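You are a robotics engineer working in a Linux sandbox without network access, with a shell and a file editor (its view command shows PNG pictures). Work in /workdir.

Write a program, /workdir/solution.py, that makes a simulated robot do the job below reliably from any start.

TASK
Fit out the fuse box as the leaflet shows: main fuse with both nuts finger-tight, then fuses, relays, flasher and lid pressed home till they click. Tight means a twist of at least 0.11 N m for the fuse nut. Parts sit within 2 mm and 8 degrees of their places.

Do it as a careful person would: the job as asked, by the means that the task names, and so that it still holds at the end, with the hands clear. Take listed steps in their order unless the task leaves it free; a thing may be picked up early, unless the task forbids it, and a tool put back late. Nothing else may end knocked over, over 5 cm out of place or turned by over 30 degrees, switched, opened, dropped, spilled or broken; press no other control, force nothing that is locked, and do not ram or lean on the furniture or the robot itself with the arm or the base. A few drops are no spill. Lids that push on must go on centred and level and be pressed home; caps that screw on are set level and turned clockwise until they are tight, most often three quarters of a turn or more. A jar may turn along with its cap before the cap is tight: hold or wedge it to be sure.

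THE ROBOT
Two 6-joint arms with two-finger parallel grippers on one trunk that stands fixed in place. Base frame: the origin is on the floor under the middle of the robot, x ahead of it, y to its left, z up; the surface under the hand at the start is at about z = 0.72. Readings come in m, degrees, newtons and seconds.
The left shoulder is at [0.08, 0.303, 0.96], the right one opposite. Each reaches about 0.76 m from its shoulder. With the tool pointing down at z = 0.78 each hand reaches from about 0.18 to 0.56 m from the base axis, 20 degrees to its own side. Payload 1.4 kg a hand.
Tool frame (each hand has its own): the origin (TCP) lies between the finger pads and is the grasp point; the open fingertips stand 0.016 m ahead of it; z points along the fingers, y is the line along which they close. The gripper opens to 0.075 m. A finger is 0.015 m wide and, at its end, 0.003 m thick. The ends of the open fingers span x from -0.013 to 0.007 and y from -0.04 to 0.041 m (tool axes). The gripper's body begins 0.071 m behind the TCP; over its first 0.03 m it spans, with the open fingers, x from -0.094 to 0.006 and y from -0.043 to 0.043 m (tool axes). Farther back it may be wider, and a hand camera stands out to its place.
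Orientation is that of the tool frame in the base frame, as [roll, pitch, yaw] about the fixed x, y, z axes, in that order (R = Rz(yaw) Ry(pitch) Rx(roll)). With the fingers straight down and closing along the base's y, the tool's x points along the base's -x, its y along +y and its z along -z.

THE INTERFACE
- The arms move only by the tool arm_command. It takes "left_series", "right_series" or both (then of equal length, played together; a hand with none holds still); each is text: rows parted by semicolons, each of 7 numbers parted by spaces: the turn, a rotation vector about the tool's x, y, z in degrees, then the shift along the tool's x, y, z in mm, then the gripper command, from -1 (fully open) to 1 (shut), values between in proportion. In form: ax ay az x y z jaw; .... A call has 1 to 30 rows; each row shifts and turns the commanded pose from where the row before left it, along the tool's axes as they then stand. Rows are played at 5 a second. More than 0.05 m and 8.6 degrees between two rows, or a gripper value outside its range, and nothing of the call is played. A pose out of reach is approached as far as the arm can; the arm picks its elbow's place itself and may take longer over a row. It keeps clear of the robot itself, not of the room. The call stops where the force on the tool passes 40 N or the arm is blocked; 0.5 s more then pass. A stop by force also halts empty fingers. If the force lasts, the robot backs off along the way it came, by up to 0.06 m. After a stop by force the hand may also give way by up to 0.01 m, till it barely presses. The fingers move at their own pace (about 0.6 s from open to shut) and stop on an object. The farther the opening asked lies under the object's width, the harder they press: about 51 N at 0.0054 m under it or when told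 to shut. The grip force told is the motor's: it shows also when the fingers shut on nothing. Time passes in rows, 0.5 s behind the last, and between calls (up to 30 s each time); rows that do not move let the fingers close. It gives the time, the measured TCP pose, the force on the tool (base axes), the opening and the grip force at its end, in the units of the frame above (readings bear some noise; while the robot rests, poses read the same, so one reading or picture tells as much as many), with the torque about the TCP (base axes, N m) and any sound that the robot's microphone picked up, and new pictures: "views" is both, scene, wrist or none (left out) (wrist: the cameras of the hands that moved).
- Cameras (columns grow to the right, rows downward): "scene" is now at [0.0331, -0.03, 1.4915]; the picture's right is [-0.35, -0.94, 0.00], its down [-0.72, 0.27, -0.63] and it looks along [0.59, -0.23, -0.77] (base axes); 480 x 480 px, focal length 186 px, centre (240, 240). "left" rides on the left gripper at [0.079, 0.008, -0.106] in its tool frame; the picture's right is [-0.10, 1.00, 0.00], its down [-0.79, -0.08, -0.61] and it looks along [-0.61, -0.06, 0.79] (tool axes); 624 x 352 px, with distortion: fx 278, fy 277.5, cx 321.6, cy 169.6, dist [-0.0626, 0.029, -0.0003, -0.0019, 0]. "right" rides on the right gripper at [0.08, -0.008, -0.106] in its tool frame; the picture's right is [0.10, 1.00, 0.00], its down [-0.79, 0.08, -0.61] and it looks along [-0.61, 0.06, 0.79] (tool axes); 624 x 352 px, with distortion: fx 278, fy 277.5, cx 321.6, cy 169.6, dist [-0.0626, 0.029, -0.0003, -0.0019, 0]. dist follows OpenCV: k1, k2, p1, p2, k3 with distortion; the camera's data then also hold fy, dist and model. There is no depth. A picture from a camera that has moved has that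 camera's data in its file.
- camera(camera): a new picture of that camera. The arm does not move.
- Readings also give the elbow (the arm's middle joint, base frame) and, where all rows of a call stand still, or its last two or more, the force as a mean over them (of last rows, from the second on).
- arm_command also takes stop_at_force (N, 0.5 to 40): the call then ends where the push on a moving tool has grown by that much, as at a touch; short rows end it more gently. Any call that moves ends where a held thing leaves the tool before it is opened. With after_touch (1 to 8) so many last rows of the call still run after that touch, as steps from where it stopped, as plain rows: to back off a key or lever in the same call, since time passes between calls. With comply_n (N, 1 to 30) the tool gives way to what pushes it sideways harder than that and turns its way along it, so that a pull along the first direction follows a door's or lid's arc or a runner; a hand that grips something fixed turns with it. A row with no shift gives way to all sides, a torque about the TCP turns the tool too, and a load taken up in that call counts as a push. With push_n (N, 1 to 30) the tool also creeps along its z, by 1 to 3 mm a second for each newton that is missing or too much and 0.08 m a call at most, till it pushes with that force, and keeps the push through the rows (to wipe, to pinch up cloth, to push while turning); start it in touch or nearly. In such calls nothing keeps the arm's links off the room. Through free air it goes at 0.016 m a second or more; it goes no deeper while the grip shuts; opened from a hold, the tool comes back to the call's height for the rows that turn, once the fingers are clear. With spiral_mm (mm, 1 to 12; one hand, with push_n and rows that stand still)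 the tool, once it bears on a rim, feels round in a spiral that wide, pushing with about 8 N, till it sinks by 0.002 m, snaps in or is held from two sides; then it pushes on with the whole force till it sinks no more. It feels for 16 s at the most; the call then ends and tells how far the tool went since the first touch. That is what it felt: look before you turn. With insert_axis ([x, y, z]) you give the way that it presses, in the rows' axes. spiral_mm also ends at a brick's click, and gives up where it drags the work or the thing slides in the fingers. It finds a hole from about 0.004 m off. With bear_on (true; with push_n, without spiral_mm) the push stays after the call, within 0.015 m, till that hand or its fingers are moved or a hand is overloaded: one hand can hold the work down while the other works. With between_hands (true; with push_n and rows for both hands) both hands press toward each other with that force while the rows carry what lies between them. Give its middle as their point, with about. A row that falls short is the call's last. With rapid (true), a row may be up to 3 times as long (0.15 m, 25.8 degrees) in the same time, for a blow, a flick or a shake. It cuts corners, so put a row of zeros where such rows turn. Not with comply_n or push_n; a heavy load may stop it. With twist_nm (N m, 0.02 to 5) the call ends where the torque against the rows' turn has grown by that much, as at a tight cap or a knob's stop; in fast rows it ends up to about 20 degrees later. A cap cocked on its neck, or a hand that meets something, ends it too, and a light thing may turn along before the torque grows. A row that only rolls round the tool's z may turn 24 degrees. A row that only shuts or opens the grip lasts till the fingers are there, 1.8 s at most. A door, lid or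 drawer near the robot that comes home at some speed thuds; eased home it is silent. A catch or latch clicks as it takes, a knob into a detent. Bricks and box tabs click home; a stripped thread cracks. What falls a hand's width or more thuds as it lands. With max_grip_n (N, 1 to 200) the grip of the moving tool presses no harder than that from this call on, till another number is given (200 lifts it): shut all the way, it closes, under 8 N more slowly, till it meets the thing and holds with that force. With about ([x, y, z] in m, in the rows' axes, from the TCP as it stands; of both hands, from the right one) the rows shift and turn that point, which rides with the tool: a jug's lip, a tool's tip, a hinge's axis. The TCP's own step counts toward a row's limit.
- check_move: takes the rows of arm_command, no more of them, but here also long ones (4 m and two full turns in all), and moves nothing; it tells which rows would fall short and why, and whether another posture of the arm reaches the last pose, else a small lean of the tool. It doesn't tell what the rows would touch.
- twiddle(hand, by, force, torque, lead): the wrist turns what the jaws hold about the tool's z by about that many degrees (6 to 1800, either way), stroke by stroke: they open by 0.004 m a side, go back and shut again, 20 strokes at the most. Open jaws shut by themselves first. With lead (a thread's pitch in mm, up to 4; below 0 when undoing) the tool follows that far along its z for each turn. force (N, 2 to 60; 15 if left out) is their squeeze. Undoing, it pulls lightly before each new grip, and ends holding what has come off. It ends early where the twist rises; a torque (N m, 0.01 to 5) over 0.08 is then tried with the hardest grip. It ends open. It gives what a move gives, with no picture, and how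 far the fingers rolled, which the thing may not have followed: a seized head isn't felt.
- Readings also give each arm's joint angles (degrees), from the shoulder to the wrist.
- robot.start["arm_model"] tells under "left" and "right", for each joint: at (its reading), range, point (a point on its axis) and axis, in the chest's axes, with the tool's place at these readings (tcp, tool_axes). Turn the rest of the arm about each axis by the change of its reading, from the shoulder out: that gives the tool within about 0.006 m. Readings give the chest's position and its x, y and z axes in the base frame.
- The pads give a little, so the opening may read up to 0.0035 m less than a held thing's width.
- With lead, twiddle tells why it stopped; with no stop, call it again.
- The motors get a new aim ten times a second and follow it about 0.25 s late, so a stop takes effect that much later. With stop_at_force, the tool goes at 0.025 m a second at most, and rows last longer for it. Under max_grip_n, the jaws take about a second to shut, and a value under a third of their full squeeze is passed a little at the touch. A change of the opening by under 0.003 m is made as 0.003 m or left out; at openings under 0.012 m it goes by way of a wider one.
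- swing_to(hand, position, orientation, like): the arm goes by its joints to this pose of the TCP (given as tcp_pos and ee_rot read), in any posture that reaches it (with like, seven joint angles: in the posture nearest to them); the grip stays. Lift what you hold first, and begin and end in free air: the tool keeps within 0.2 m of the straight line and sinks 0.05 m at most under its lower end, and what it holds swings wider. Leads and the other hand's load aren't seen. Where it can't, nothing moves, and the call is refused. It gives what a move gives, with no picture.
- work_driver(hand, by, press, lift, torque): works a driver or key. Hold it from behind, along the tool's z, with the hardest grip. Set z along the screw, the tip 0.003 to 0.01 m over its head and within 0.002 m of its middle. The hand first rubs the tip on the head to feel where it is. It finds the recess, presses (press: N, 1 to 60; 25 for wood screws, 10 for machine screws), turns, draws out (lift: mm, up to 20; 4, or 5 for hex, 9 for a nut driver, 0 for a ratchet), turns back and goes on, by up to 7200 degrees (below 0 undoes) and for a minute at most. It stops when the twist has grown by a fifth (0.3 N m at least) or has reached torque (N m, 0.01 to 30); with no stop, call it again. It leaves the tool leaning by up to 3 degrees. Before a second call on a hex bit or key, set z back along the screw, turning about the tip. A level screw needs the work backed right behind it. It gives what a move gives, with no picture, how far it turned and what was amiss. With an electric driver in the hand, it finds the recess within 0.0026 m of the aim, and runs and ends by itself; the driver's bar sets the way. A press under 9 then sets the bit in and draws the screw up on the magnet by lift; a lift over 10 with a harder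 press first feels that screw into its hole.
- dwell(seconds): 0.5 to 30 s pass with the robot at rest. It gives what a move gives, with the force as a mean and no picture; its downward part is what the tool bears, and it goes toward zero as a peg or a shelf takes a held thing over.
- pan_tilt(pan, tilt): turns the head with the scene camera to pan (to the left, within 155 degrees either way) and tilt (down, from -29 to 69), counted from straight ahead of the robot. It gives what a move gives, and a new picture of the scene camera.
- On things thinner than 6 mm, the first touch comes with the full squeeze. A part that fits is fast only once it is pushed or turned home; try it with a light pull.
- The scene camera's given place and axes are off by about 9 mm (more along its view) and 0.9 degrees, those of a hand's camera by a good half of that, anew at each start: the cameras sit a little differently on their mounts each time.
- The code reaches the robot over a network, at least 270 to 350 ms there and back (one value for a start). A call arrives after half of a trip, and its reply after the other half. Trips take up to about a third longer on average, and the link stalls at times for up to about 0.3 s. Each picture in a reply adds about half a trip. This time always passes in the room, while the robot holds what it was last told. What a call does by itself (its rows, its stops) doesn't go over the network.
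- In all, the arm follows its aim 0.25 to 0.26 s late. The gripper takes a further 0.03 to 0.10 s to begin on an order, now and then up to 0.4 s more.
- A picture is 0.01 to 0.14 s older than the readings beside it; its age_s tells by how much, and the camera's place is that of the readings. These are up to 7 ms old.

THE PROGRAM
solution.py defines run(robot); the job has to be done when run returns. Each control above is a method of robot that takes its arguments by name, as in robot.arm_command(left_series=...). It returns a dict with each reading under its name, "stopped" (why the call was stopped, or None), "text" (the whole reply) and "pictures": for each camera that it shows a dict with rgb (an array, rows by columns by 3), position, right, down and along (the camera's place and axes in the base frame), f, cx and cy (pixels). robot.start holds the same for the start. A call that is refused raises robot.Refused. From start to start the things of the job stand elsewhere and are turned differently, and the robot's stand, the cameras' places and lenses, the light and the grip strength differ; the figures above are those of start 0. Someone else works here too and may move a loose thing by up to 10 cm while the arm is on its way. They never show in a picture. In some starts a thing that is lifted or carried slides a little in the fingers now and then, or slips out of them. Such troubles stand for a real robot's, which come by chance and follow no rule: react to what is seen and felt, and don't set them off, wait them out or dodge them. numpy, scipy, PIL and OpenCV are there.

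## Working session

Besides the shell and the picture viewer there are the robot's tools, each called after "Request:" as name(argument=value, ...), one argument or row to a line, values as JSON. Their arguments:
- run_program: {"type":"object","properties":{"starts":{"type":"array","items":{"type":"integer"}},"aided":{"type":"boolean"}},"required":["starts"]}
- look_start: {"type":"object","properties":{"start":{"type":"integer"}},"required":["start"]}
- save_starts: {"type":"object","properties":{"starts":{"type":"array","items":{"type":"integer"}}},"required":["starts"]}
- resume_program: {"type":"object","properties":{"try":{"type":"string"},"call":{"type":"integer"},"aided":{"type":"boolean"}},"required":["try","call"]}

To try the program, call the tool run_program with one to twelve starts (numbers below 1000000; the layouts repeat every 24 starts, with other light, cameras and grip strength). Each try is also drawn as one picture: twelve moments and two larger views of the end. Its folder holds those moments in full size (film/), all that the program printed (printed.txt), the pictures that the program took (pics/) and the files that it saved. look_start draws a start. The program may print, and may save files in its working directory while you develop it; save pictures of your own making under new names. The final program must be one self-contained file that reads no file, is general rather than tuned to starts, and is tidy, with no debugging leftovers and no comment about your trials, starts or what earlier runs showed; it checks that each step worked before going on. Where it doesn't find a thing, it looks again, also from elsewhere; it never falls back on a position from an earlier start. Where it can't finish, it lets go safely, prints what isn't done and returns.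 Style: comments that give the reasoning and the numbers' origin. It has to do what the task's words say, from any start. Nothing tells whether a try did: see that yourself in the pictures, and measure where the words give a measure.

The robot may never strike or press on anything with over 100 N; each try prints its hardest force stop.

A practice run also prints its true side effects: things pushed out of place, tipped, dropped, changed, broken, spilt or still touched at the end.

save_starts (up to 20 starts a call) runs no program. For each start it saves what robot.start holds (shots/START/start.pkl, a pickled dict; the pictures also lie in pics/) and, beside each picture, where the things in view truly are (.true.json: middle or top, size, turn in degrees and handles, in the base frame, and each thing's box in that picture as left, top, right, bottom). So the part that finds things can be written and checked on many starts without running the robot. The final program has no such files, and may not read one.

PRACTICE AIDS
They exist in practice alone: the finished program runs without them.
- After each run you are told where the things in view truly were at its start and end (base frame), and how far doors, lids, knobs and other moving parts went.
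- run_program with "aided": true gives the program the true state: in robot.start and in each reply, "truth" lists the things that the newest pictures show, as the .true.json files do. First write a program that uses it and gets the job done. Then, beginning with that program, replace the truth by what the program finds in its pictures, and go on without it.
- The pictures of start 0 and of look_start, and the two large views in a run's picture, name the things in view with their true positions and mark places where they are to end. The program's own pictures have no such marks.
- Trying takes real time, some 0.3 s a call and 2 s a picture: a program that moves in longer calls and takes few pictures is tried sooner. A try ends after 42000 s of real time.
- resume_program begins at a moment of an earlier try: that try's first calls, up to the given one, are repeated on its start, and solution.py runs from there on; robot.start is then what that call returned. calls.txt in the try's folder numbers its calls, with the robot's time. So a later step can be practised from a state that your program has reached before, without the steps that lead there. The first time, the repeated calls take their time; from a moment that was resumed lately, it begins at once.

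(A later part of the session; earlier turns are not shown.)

View /workdir/pics/a.png

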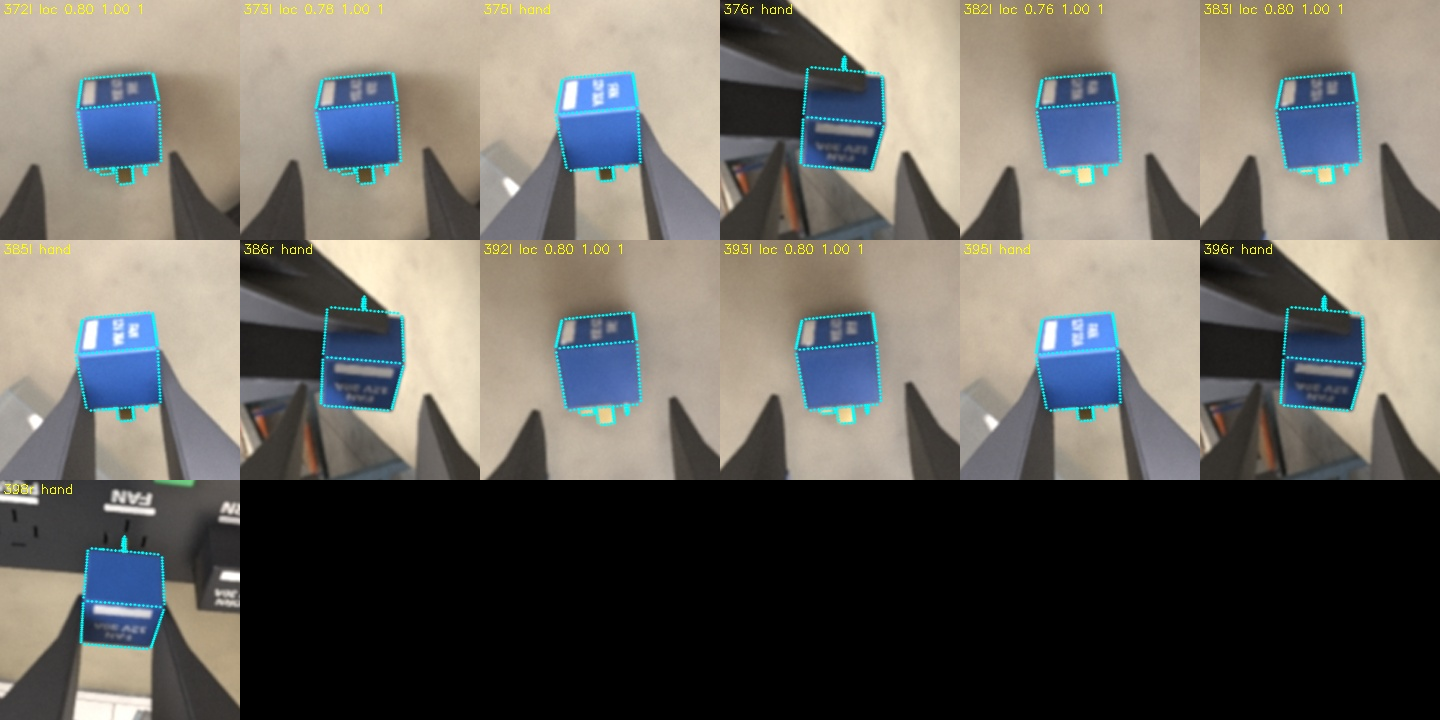

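```bash
cd /workdir && wc -l src/*.py && cat src/s8_work.py
```

```text
    63 src/dbg.py
   194 src/s1_geom.py
    74 src/s1h_shape.py
   380 src/s2_arm.py
   149 src/s3_box.py
   165 src/s3k_kinds.py
    55 src/s4_cal.py
   247 src/s4v_vision.py
   224 src/s5_room.py
   308 src/s6_find.py
   274 src/s7_plan.py
   227 src/s8_work.py
   307 src/s9_fit.py
  2667 total


# ---------------------------------------------------------------- handling

DRAG_PUSH = 2.0         # N; keeps the fingers from riding over a part that they drag
PRY_PUSH = 10.0         # N; with the block's own 4 N, it outweighs the lever's 0.45 N m
AWKWARD = 5.0           # a grip that costs more than this is a last resort


class Handler(Planner):
    def shut(self, hand, width):
        """Closes the fingers; tells whether they hold something of this width.  The pads give by up to 3.5 mm."""
        hand.jaw = 1.0
        hand.play([hand.command] * 3)
        log('shut', hand.side, hand.opening, '%.4f' % width)  #DBG
        return width - 3.5 * MM < hand.opening < width + 2 * MM

    def lower(self, hand, T, within=0.5 * MM):
        """Brings the fingers down until they or their load touch, at about the pose T."""
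        way = hand.lever((0, 0, TIP))[1]
        hand.dip(2 * MM + hand.settle(pose(way / way[2] * 2 * MM) @ T, within=within, weight=0.4), 1.2)

    def withdraw(self, hand, distance=0.04):
        """Straight up at first, to get clear of the neighbours; a stretched arm has to draw in as well."""
        path = hand.arc(hand.q + np.array([0, -6, 6, 0, 0, 0]) * DEG)        # at worst: the shoulder up, the elbow in
        for rise in np.array([0, 0.15, 0.4]) * distance * (hand.tool()[0, 3] > UNDER_PLATE):
            corner = shift(z=rise) @ hand.tool()
            with contextlib.suppress(Trouble):
                path = hand.line(corner) + hand.line(backed(corner, distance - rise), start=hand.solve(corner))
        hand.follow(path)

    def back_away(self, hand):
        """Draws the fingers out from between those of the other hand: 50 mm, or as far as the arm can."""
        q = hand.postures(hand.tool() @ poses(np.outer([1, 2, 3, 4], -12.5 * MM * Z), np.eye(3)), STRETCHED - 4 * DEG, DEG)
        hand.follow(q[~np.isnan(q[:, 0])])

    def check_place(self, hand, part, G, read):
        if part.T[0, 3] < UNDER_PLATE - 0.02:        # the camera would see only the plate
            return
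        view, before = self.look(hand), part.T
        if (not self.locate(part, view, read) or self.block_astray(view)) and not part.doubted:
            part.doubted = True        # if it is found here again, it was only glare
            raise Trouble("the %s or the block is not where it was" % part.name)
        if np.isnan(hand.postures(part.T @ G, STRETCHED)[0]) and np.linalg.norm(between(before, part.T)[3:]) < 20 * DEG:
            part.T = pose(part.T[:3, 3], before[:3, :3])        # the arm cannot follow this turn, but the fingers will undo it

    def approach(self, hand, part, G):
        """Brings the hand to 35 mm from the pose G in the part's frame, and makes sure that the part is there."""
        self.travel(hand, hand.solve(backed(part.T @ G, 0.035)))
        self.check_place(hand, part, G, True)

    def close_in(self, hand, part, G):
        """A move ends some millimetres off, so the fingers are set right before they pass the part's top."""
        depth = apply(part.T, part.kind.body.corners)[:, 2].max() - apply(part.T @ G, PAD)[:, 2].min()
        above = backed(part.T @ G, np.clip(depth + 5 * MM, 8 * MM, 30 * MM))
        hand.go(above)
        hand.settle(above, within=1.5 * MM, tries=12)
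        self.check_place(hand, part, G, False)
        if depth > 8 * MM:
            hand.go(backed(part.T @ G, 4 * MM), 5 * MM)

    def drag(self, part, hand, path, move):
        log('DRAG', part.name, hand.side, move / MM, hand.solve(path[0]) / DEG, np.arccos(-path[:, 2, 2]) / DEG, part.T[:3, 3] / MM)  #DBG
        hand.set_opening(0.0)
        start = part.T
        self.approach(hand, part, inv(start) @ path[0])
        T, end = pose((part.T - start)[:3, 3]) @ path        # how it is turned does not matter
        hand.go(backed(T, 12 * MM))
        hand.settle(backed(T, 10 * MM), within=1.5 * MM)
        hand.settle(T, within=1.2 * MM)
        hand.follow(hand.line(end, 4 * MM), learn=False, push=DRAG_PUSH)
        log('dragged', hand.force); shot(hand.view(), [(part.kind.shape, pose(move) @ part.T)], 'dragged', size=150)  #DBG
        part.T = pose(move) @ part.T
        self.withdraw(hand)
        self.search_again(part)
        log('MOVED', None if part.T is None else (part.T - start)[:3, 3] / MM)  #DBG

    def pick(self, hand, part, grip, opening, twist=0.0, anyhow=False):
        """Lifts a part, unless it lies otherwise than it seemed.  Returns whether it is held as planned.
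        If `anyhow`, another hold will do as well."""
        log('PICK', part.name, hand.side, grip.up, grip.G[:3, 1], '%.0f %.0f' % (grip.lean / DEG, twist / DEG), '%.4f %.4f' % (grip.depth, opening))  #DBG
        hand.set_opening(opening)
        G = pose(R=rot(grip.up * twist)) @ grip.G
        expected = part.T @ G
        self.approach(hand, part, G)
        if part.kind.name == "flasher" and abs(grip.up[2]) < 0.5:        # it may have rolled, which does not matter to the grip
            roll = turn(z=heading(part.kind.up(part.T)) - heading(grip.up))
            G, grip = roll @ G, Grip(part.kind, roll[:3, :3] @ grip.up, roll[:3, :3] @ grip.G[:3, 1], grip.lean, grip.depth, grip.out)
        if (np.abs(between(expected, part.T @ G)) > np.array([15, 15, 15, 30, 30, 30]) * U6).any():
            log('OTHERWISE')  #DBG
            return False
        self.close_in(hand, part, G)
        if grip.touch:
            self.lower(hand, part.T @ G)
        else:
            hand.settle(part.T @ G, weight=0.7)
        planned = self.shut(hand, grip.width)
        if not (planned or anyhow and part.kind.thinnest < hand.opening < opening - 2 * MM):
            hand.set_opening(opening)
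            raise Trouble("the fingers missed the " + part.name)
        grasp = inv(hand.tool()) @ part.T @ pose(R=rot(grip.up * twist))
        hand.load, hand.grip, part.source, part.doubted = part, inv(grip.G), part.T, False
        hand.grip[:3, :3] = rot(rotvec(grasp[:3, :3] @ hand.grip[:3, :3].T) * Y) @ hand.grip[:3, :3]        # the pads square the rest
        hand.grip[0, 3] = grasp[0, 3]
        if not grip.touch:
            hand.grip[2, 3] = grasp[2, 3]
        if self.plugged(part):
            self.pry(hand)
        self.withdraw(hand)
        hand.check_load()
        return planned

    def pry(self, hand):
        """The block would come up with a part that is plugged into it.  So the fingers rock on their tips,
        which levers the part out and holds the block down."""
        T = hand.tool()
        side = np.sign(apply(inv(T), self.block[:3, 3])[1])
        pivot = np.array([0, side * (hand.opening / 2 + 3 * MM), TIP])
        for angle in range(0, 41, 8):        # its pins are 6.5 mm long and 12.5 mm from the pivot on average
            hand.press(T @ pose(pivot) @ turn(x=side * angle * DEG) @ pose(-pivot), pivot, -PRY_PUSH * UP, onward=angle > 0)
            log('pry', between(T, hand.tool()) / U6, hand.force, hand.moment, hand.opening); hand.view()  #DBG
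        hand.ease()
        rocked = hand.tool()
        hand.go(shift(z=0.025) @ rocked)
        view = self.look(hand)
        self.paint(view)
        if self.block_astray(view):
            hand.go(rocked)
            hand.load = None
            raise Trouble("the block came up as well")

    def lay(self, hand, P):
        part, T = hand.load, P @ inv(hand.grip)
        log('LAY', part.name, P[:3, 3], part.kind.up(P))  #DBG
        part.shunned.append(P[:3, 3])        # unless it gets there
        self.travel(hand, hand.solve(shift(z=0.03) @ T))
        hand.go(shift(z=4 * MM) @ T)
        hand.check_load()
        self.lower(hand, T, 1.2 * MM)
        part.shunned.pop()
        part.T = pose((hand.tool() @ hand.grip - P)[:3, 3] * (1, 1, 0)) @ P
        hand.set_opening(hand.opening + 0.012)
        hand.load = None
        self.withdraw(hand)

    def hand_over(self, giver, fitting):
        taker, part = self.other(giver), giver.load
        P, grip = self.meeting(giver, taker, fitting)
        if P is None:
            raise Trouble("no handover was found for the " + part.name)
        log('MEET', P[:3, 3], (P @ inv(giver.grip))[:3, 2], (P @ grip.G)[:3, 2], grip.G[:3, 1], '%.0f' % (grip.lean / DEG))  #DBG
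        self.in_hand(giver, P @ inv(giver.grip))
        taker.set_opening(grip.width + 0.01)
        P = giver.tool() @ giver.grip
        self.travel(taker, taker.solve(P @ grip.G @ shift(z=-0.05)), alone=False)
        taker.go(P @ grip.G @ shift(z=-0.02))
        taker.settle(P @ grip.G @ shift(z=-0.02), within=1.5 * MM)
        view = self.look(taker)
        Q = read_print(part.kind, self.trace_held(part.kind, P, [view], 4, 1), [view])
        if np.linalg.norm(between(P, Q)[3:]) > 30 * DEG:
            giver.grip = inv(giver.tool()) @ Q
            raise Trouble("the %s is held the wrong way round" % part.name)
        taker.go(Q @ grip.G @ shift(z=-3 * MM))
        taker.settle(Q @ grip.G)
        if not self.shut(taker, grip.width):
            taker.set_opening(grip.width + 0.01)
            raise Trouble("the %s hand missed the %s" % (taker.side, part.name))
        giver.set_opening(giver.opening + 0.012)
        taker.play([taker.command])
        taker.load, taker.grip, giver.load = part, inv(grip.G), None
        taker.grip[[0, 2], 3] = (inv(taker.tool()) @ Q)[[0, 2], 3]
        self.back_away(giver)
        taker.check_load()
        return taker

    def move(self, part, fetches, fitting):
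        """Lifts a part to a better place.  A leaning grip can turn it from a face that is of no use."""
        options, useless = [], not self.ways(part, part.kind.up(part.T), fitting)
        for hand in self.hands:
            own = [option for option in fetches if option[1] is hand]
            for cost, _, grip, twist, opening in own[:4] + [option for option in own[4:] if useless and abs(option[2].lean) > 35 * DEG][:4]:
                options.append((cost + self.staging(part, hand, grip.G, fitting)[0], hand, grip, opening, twist))
        cost, hand, grip, opening, twist = min(options, key=lambda option: option[0])
        if cost == np.inf:
            raise Trouble("there is no place for the " + part.name)
        planned = self.pick(hand, part, grip, opening, twist, anyhow=True)
        if hand.load is not None:
            self.put_down(hand, fitting)
            if not planned or twist or part.T[2, :3] @ grip.up < 0.97:        # it may have turned or toppled
                self.search_again(part)

    def improve(self, part, fitting, limit):
        """Makes a part easier to take.  It is dragged if the best grip costs more than `limit`; if it
        cannot be got at, its neighbour has to make way."""
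        fetches = self.fetches(part)
        dragging = None if fetches and fetches[0][0] < limit else self.dragging(part)
        if dragging is not None:
            return self.drag(part, *dragging)
        if fetches:
            return self.move(part, fetches, fitting)
        gaps = {other: np.linalg.norm(apply(other.T, other.kind.shape.edges[0]) - part.T[:3, 3], axis=1).min()
                for other in self.parts if other is not part and other.T is not None and not other.fitted}
        for other in sorted(gaps, key=gaps.get):
            if gaps[other] < 0.1 and self.fetches(other):
                return self.move(other, self.fetches(other), self.fitting_grips(other))
        raise Trouble("no grip can lift the " + part.name)

    def bring(self, part):
        """Gets the part into a hand that can fit it."""
        for slack, limit in [(0.7, AWKWARD)] * 3 + [(2.0, np.inf)] * 3:
            fitting = self.fitting_grips(part, slack)
            if not fitting:
                raise Trouble("no grip can fit the " + part.name)
            way = self.direct(part, fitting)
            if way is None:
                self.improve(part, fitting, limit)
                continue
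            hand, grip, opening = way
            if self.pick(hand, part, grip, opening):
                return hand if grip.up[2] > 0.5 else self.hand_over(hand, self.fitting_grips(part, slack + 0.5))
        raise Trouble("the %s could not be brought to its seat" % part.name)

    def put_down(self, hand, fitting):
        P = self.staging(hand.load, hand, inv(hand.grip), fitting)[1]
        if P is None and not hand.load.kind.flat:
            raise Trouble("there is no place for the " + hand.load.name)
        self.lay(hand, hand.load.source if P is None else P)
```

```bash
cd /workdir && cat src/s9_fit.py
```

```text
# ---------------------------------------------------------------- fitting

PROBES = 12
FORCES = (5.0, 12.0, 20.0, 27.0, 32.0)        # push fits go home at 5 to 25 N; the arm stops at 40
LID_TILT = 4 * DEG     # one corner can be right down while the others are still clear of the box
NUT_GRIP = 40.0        # N; a nut's flats are 7.2 mm long, so its corners prise the fingers open at 0.29 N m
STROKES = 60           # six turns in the shortest strokes, and some to spare


def say(trouble):
    import traceback; return log('TROUBLE', trouble, '' if isinstance(trouble, Trouble) else traceback.format_exc())  #DBG
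    print("Trouble: %s." % trouble)


def next_probe(missed):
    """The likeliest place of a slot, given the places where the part did not go in.  The aim is good
    to about 1.3 mm, and a slot takes a part from about 1 mm off."""
    cells = grid(*[np.arange(-5, 5.1, 0.25) * MM] * 2)
    belief = (1 + ((cells / MM / (3.0, 2.0, 1.0)) ** 2).sum(-1)) ** -3        # the fingers centre it along y
    for place in missed:
        belief *= 1 - 0.9 * np.exp(-(((cells - place)[..., :2] / MM) ** 4).sum(-1))
    return cells.reshape(-1, 3)[cv2.blur(belief, (7, 7)).argmax()]


class Fitter(Handler):
    def offset(self, hand, seat):
        """How far the held part's foot is from its place, by the box's marks."""
        view, foot = self.look(hand), hand.load.kind.foot
        hand.check_load()
        P = inv(self.box_in(view)) @ view.tool @ hand.grip
        log('at', (apply(P, foot) - apply(seat, foot)) / MM, rotvec(P[:3, :3] @ seat[:3, :3].T) / DEG, hand.force, hand.heard); shot(view, [(hand.load.kind.shape, view.tool @ hand.grip)], 'at')  #DBG
        return apply(P, foot) - apply(seat, foot)

    def set_down(self, hand, seat, aim, margin):
        """Steers the held part by the box's marks to `margin` above the box, `aim` off its seat, and
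        lowers it until it touches.  Returns where it has got to."""
        kind = hand.load.kind
        foot = apply(hand.grip, kind.foot)
        way, above = hand.lever(foot)[1], pose(aim + kind.entry * UP) @ seat @ inv(hand.grip)
        hand.go(shift(z=margin + 2 * MM) @ hand.box @ above, learn=False)
        hand.rebase()
        more = hand.settle(lambda view: pose(way / way[2] * margin) @ self.box_in(view) @ above, foot, margin / 5, weight=0.35)
        hand.dip(1.3 * margin + more, 2.0)
        return self.offset(hand, seat)

    def gauge(self, hand, height):
        """The held part stands on the box, and so should be at its height of entry.  One camera cannot tell
        how far along its line of sight the part is, so that is where most of the error lies.  Returns the correction."""
        ray, up = unit(hand.grip[:3, 3] - hand.eye[:3, 3]), hand.tool()[2, :3]
        ray = ray * (ray @ up) + 0.12 * up        # the other errors are about a third as large
        ray *= np.clip(hand.load.kind.entry - height, -5 * MM, 5 * MM) / (ray @ up)
        hand.grip[:3, 3] += ray
        log('gauge %.1f' % ((hand.load.kind.entry - height) / MM), hand.grip[:3, 3] / MM)  #DBG
        return (inv(hand.box) @ hand.tool())[:3, :3] @ ray

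    def push_in(self, hand, seat, height):
        """Presses the held part down for as long as it gives way.  Returns whether it went home, and its height."""
        kind = hand.load.kind
        loose, rest = kind.name in ("main", "nut"), THREAD * (kind.name == "nut")
        for force in (3.0, 3.0, 5.0, 5.0, 8.0) if loose else FORCES:
            if force > (3 if loose else 12) and height > kind.entry - 1.2 * MM:        # it has not found its slot
                break
            hand.press(shift(z=-np.clip(height - rest, 0, 3 * MM)) @ hand.tool(), apply(hand.grip, kind.foot), -force * UP)
            log('pressed', force, hand.force)  #DBG
            hand.ease()
            height = self.offset(hand, seat)[2]
            if height < rest + 1.5 * MM if loose else hand.clicked():
                return True, height
        return loose and height < rest + 0.35 * (kind.entry - rest), height

    def insert(self, hand, seat):
        """Feels for the held part's slot and presses it home, or sets it on its studs."""
        part, kind = hand.load, hand.load.kind
        if not kind.flat:        # a handover leaves some 2 mm of doubt: set it down beside its slot first
            self.gauge(hand, self.set_down(hand, seat, -3.7 * MM * Y, 4.5 * MM)[2])
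        missed, drift = [], np.zeros(3)
        for probe in range(1, PROBES + 1):
            aim = next_probe(missed) - drift
            landed = self.set_down(hand, seat, aim, 2 * MM)
            home, height = self.push_in(hand, seat, landed[2])
            if home:
                return hand.set_opening(hand.opening + RELEASE)
            if height < 0.3 * kind.entry:
                raise Trouble("the %s did not click" % part.name)
            drift += ((landed - aim) * (1, 1, 0) - drift) / (probe + 1)
            correction = self.gauge(hand, height)
            missed = [place + correction for place in missed + [landed]]
            if probe % 4 == 0:
                before = hand.grip[:3, 3].copy()
                self.hover(hand, seat)
                missed *= bool(np.linalg.norm(hand.grip[:3, 3] - before) < 1.5 * MM)
        raise Trouble("the %s did not go in" % part.name)

    def hook(self, hand, seat, corner):
        """Lowers one corner of the tilted lid beside the box's raised top, draws it against that, and lays
        the lid level.  Returns its height."""
        pivot, inward = np.r_[BOX_HALF, 0] * corner, unit(self.box[:3, :3] @ -corner)
        tilted = pose(pivot, rot(unit(np.cross(UP, corner)) * LID_TILT)) @ pose(-pivot) @ seat @ inv(hand.grip)
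        above, rim = pose((4 * corner + 9 * UP) * MM) @ tilted, apply(inv(tilted), pivot)
        hand.go(shift(z=0.012) @ hand.tool(), learn=False)
        hand.go(hand.box @ above)
        hand.rebase()
        hand.settle(lambda view: self.box_in(view) @ above, rim, 1 * MM, weight=0.5)
        hand.press(shift(z=-9 * MM) @ hand.tool(), rim, -1.0 * UP)
        self.offset(hand, seat)  #DBG
        hand.press(hand.box @ tilted, rim, 4.0 * inward - 1.0 * UP, onward=True)
        self.offset(hand, seat)  #DBG
        hand.press(hand.box @ seat @ inv(hand.grip), apply(hand.grip, hand.load.kind.foot), 5.0 * inward - 5.0 * UP, onward=True)
        self.offset(hand, seat)  #DBG
        hand.ease()
        return self.offset(hand, seat)[2]

    def cover(self, hand, seat):
        """The lid fits round the box's top more closely than the arm can aim, so the top has to guide it."""
        self.gauge(hand, self.set_down(hand, seat, 3 * MM * Y, 4.5 * MM)[2])
        for corner in np.array([(-1, 1, 0), (1, -1, 0), (-1, -1, 0), (1, 1, 0)] * 2):
            home, height = self.push_in(hand, seat, self.hook(hand, seat, corner))
            if home or height < 0.5 * hand.load.kind.entry:
                width, T = hand.opening, hand.tool()
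                hand.set_opening(width + 2 * RELEASE)
                for force in FORCES:        # the grip may have held it askew: the fingertips press beside the handle
                    if not hand.clicked():
                        hand.press(shift(z=-4 * MM) @ T, (0, 0, TIP), -force * UP)
                        log('pressed', force, hand.force, (hand.tool() - T)[:3, 3] / MM, hand.heard)  #DBG
                        hand.ease()
                if hand.clicked():
                    return
                hand.go(shift(z=2 * MM) @ T, learn=False)
                hand.settle(T, within=1 * MM)
                if not self.shut(hand, width + 1 * MM):
                    break
        raise Trouble("the lid did not click")

    def hover(self, hand, seat):
        T = shift(z=hand.load.kind.hover) @ self.box @ seat @ inv(hand.grip)
        if np.linalg.norm((T - hand.tool())[:2, 3]) < 0.01:
            hand.go(T, learn=False)
        self.in_hand(hand, T)

    def place(self, hand):
        """Takes the held part to its seat and fits it."""
        part, kind = hand.load, hand.load.kind
        seat = self.seating(hand, part, inv(hand.grip), hand.opening)[1]
        if seat is None:
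            raise Trouble("the %s is badly held" % part.name)
        self.hover(hand, seat)
        hand.box, hand.heard = self.box, ""
        checkpoint(self, 'above ' + part.name)  #DBG
        (self.cover if kind.name == "lid" else self.insert)(hand, seat)
        hand.load, part.T, part.fitted = None, self.box @ shift(z=THREAD * (kind.name == "nut")) @ seat, True
        self.withdraw(hand, 0.03)
        shot(hand.view(), [(kind.shape, part.T)], 'done')  #DBG

    def turn_nut(self, hand, path, step):
        """Grips the nut at the first pose and turns it to the last, `step` poses at a time.  Returns the
        poses passed, and whether it held still (None if the fingers slipped off).  The wrist lags by a degree
        for 0.17 N m, and by up to 0.9 degrees from its own friction."""
        hand.settle(shift(z=0.6 * NUT_LIFT) @ path[0], within=1.5 * MM)
        hand.settle(lambda view: self.box_in(view) @ inv(self.box) @ path[0], within=0.9 * MM)
        hand.jaw = 1.0
        hand.play([hand.command] * 4, max_grip_n=NUT_GRIP)
        least, clockwise = hand.opening, np.sign(hand.solve(path[-1])[5] - hand.q[5])
        for k in range(1, len(path), step):
            postures = [hand.solve(T) for T in path[k:k + step]]
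            try:
                if not 10.5 * MM < hand.opening < 15.5 * MM:
                    raise Trouble("the fingers are off the nut")
                hand.follow(postures, learn=False, push=2.0)
            except Trouble:
                log('  OFF the nut', k * 5, hand.opening, hand.stop)  #DBG
                return path[:k], None
            least, lag = min(least, hand.opening), (postures[-1][5] - hand.q[5]) * clockwise
            log('  turn', k * 5, '%.4f' % hand.opening, '%.2f' % (lag / DEG), hand.force, hand.moment[2], hand.heard)  #DBG
            if lag > (0.7 if hand.opening > least + 0.6 * MM else 1.6) * DEG:
                return path[:k + step], True
        return path, False

    def screw(self, part):
        """Runs a nut down its stud, stroke by stroke, until it has twice in a row withstood the fingers."""
        hand, held, slipped = self.fitting_grips(part)[0][1], 0, None
        hand.box = self.box
        hand.set_opening(NUT_OPENING)
        for _ in range(STROKES):
            height = max(0.0, THREAD - PITCH * part.turned / (2 * np.pi))
            part.T, low = self.box @ shift(z=height) @ part.seat, height < 1 * MM
            path = self.stroke(hand, part, height, slipped)
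            if held == 2 or path is None or part.turned > 11 * 2 * np.pi:
                break
            log('stroke %.0f' % (part.turned / DEG), len(path) * 5 - 5, hand.solve(path[0]) / DEG, hand.solve(path[-1]) / DEG)  #DBG
            self.travel(hand, hand.solve(shift(z=NUT_LIFT) @ path[0]))
            path, stuck = self.turn_nut(hand, path, 2 if low else 12)
            sixths = 0 if stuck and low else round((len(path) - 1) / 12)
            held, slipped = 0 if sixths else held + bool(stuck), path[0] if stuck is None else None
            part.turned += sixths * 60 * DEG
            hand.set_opening(NUT_OPENING)
            if slipped is None:
                hand.follow([hand.solve(shift(z=NUT_LIFT) @ T) for T in [path[-1], *path[:0:-3], path[0]]])
            else:        # both fingers may be on one side of the stud
                self.withdraw(hand, 0.025)
        hand.play([hand.command], max_grip_n=200)
        self.withdraw(hand, 0.02)
        if held < 2:
            raise Trouble("the %s does not tighten" % part.name)

    def recover(self):
        """After a mishap: hands clear, and what they hold back on the bench."""
        for hand in self.hands:
            hand.play([hand.q.copy()], max_grip_n=200)
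            if hand.load is not None:
                hand.load.T = hand.tool() @ hand.grip
            if not hand.holding():
                if hand.load is not None:
                    hand.load.T[2, 3], hand.load = self.bench, None
                hand.set_opening(hand.opening + RELEASE * (hand.jaw == 1))
        for hand in sorted(self.hands, key=lambda hand: hand.load is not None):
            if self.room(hand, hand.tool())[0] < 0.015:
                self.withdraw(hand)
            elif np.linalg.norm((hand.tool() - self.other(hand).tool())[:3, 3]) < 0.06:
                self.back_away(hand)
        for hand in self.hands:
            if hand.load is not None:
                self.put_down(hand, self.fitting_grips(hand.load))

    def persist(self, step, part, tries):
        """Takes a step with a part; after a mishap it looks for the part and tries anew."""
        for attempt in range(tries):
            try:
                if attempt or any(hand.load for hand in self.hands):
                    self.recover()
                if not part.fitted and (attempt or part.T is None):
                    self.search_again(part)
                if part.T is None:
                    print("The %s was not found." % part.name)
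                    break
                return step(part)
            except (Trouble, self.robot.Refused, ValueError, IndexError) as trouble:
                say(trouble)
                checkpoint(self, 'trouble')  #DBG
        self.clear_hands()

    def clear_hands(self):
        for _ in range(3):
            try:
                self.recover()
                for hand in sorted(self.hands, key=lambda hand: -abs(hand.tool()[1, 3])):
                    self.park(hand)
                return
            except (Trouble, self.robot.Refused) as trouble:
                say(trouble)

    def gather(self, part):
        """Moves a part nearer now if the ones that are fitted before it would stand in the way."""
        for limit in (AWKWARD, AWKWARD, np.inf):
            later = copy.copy(self)
            later.parts = [copy.copy(other) for other in self.parts[:self.parts.index(part)]] + self.parts[self.parts.index(part):]
            for other in later.parts[:self.parts.index(part)]:
                other.T = self.box @ other.seat
            if apply(inv(self.box), part.T[:3, 3])[0] < 0 or any(option[0] < AWKWARD for option in later.fetches(part)):
                return
            self.improve(part, self.fitting_grips(part), limit)

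    def fit(self, part):
        if not part.fitted:
            self.place(self.bring(part))
        if part.kind.name == "nut":
            self.screw(part)
        part.done = True
        log('RESULT', part.name); checkpoint(self, 'done ' + part.name)  #DBG

    def prepare(self):
        for hand in self.hands:
            self.park(hand)
        self.find_box()
        for hand in self.nearest_first(self.box[:3, 3]):
            self.study_box(hand, (38, 135), 10)
            self.study_box(hand, (23, 30), 4)        # some errors show only when the arm is stretched
        self.block = self.box @ BLOCK_PLACE
        checkpoint(self, 'calibrated')  #DBG
        self.search(self.parts)
        checkpoint(self, 'found')  #DBG

    def fit_all(self):
        """Follows the leaflet.  Nuts go only onto the main fuse, and the lid only onto a finished box."""
        main, lid = self.parts[0], self.parts[-1]
        for part in self.parts[1:-1]:
            if part.T is not None and not part.fitted:
                self.persist(self.gather, part, 2)
        checkpoint(self, 'gathered')  #DBG
        for part in 2 * self.parts:
            before = self.parts[:-1] if part is lid else [main] * (part.kind.name == "nut")
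            if not part.done and all(other.done for other in before):
                self.persist(self.fit, part, 5)


def run(robot):
    fitter = Fitter(robot)
    try:
        fitter.prepare()
        fitter.fit_all()
    except (Trouble, robot.Refused) as trouble:
        say(trouble)
    if fitter.box is not None:
        fitter.clear_hands()
    missing = [part.name for part in fitter.parts if not part.done]
    print("Not done: " + ", ".join(missing) if missing else "The fuse box is fitted out.")
```

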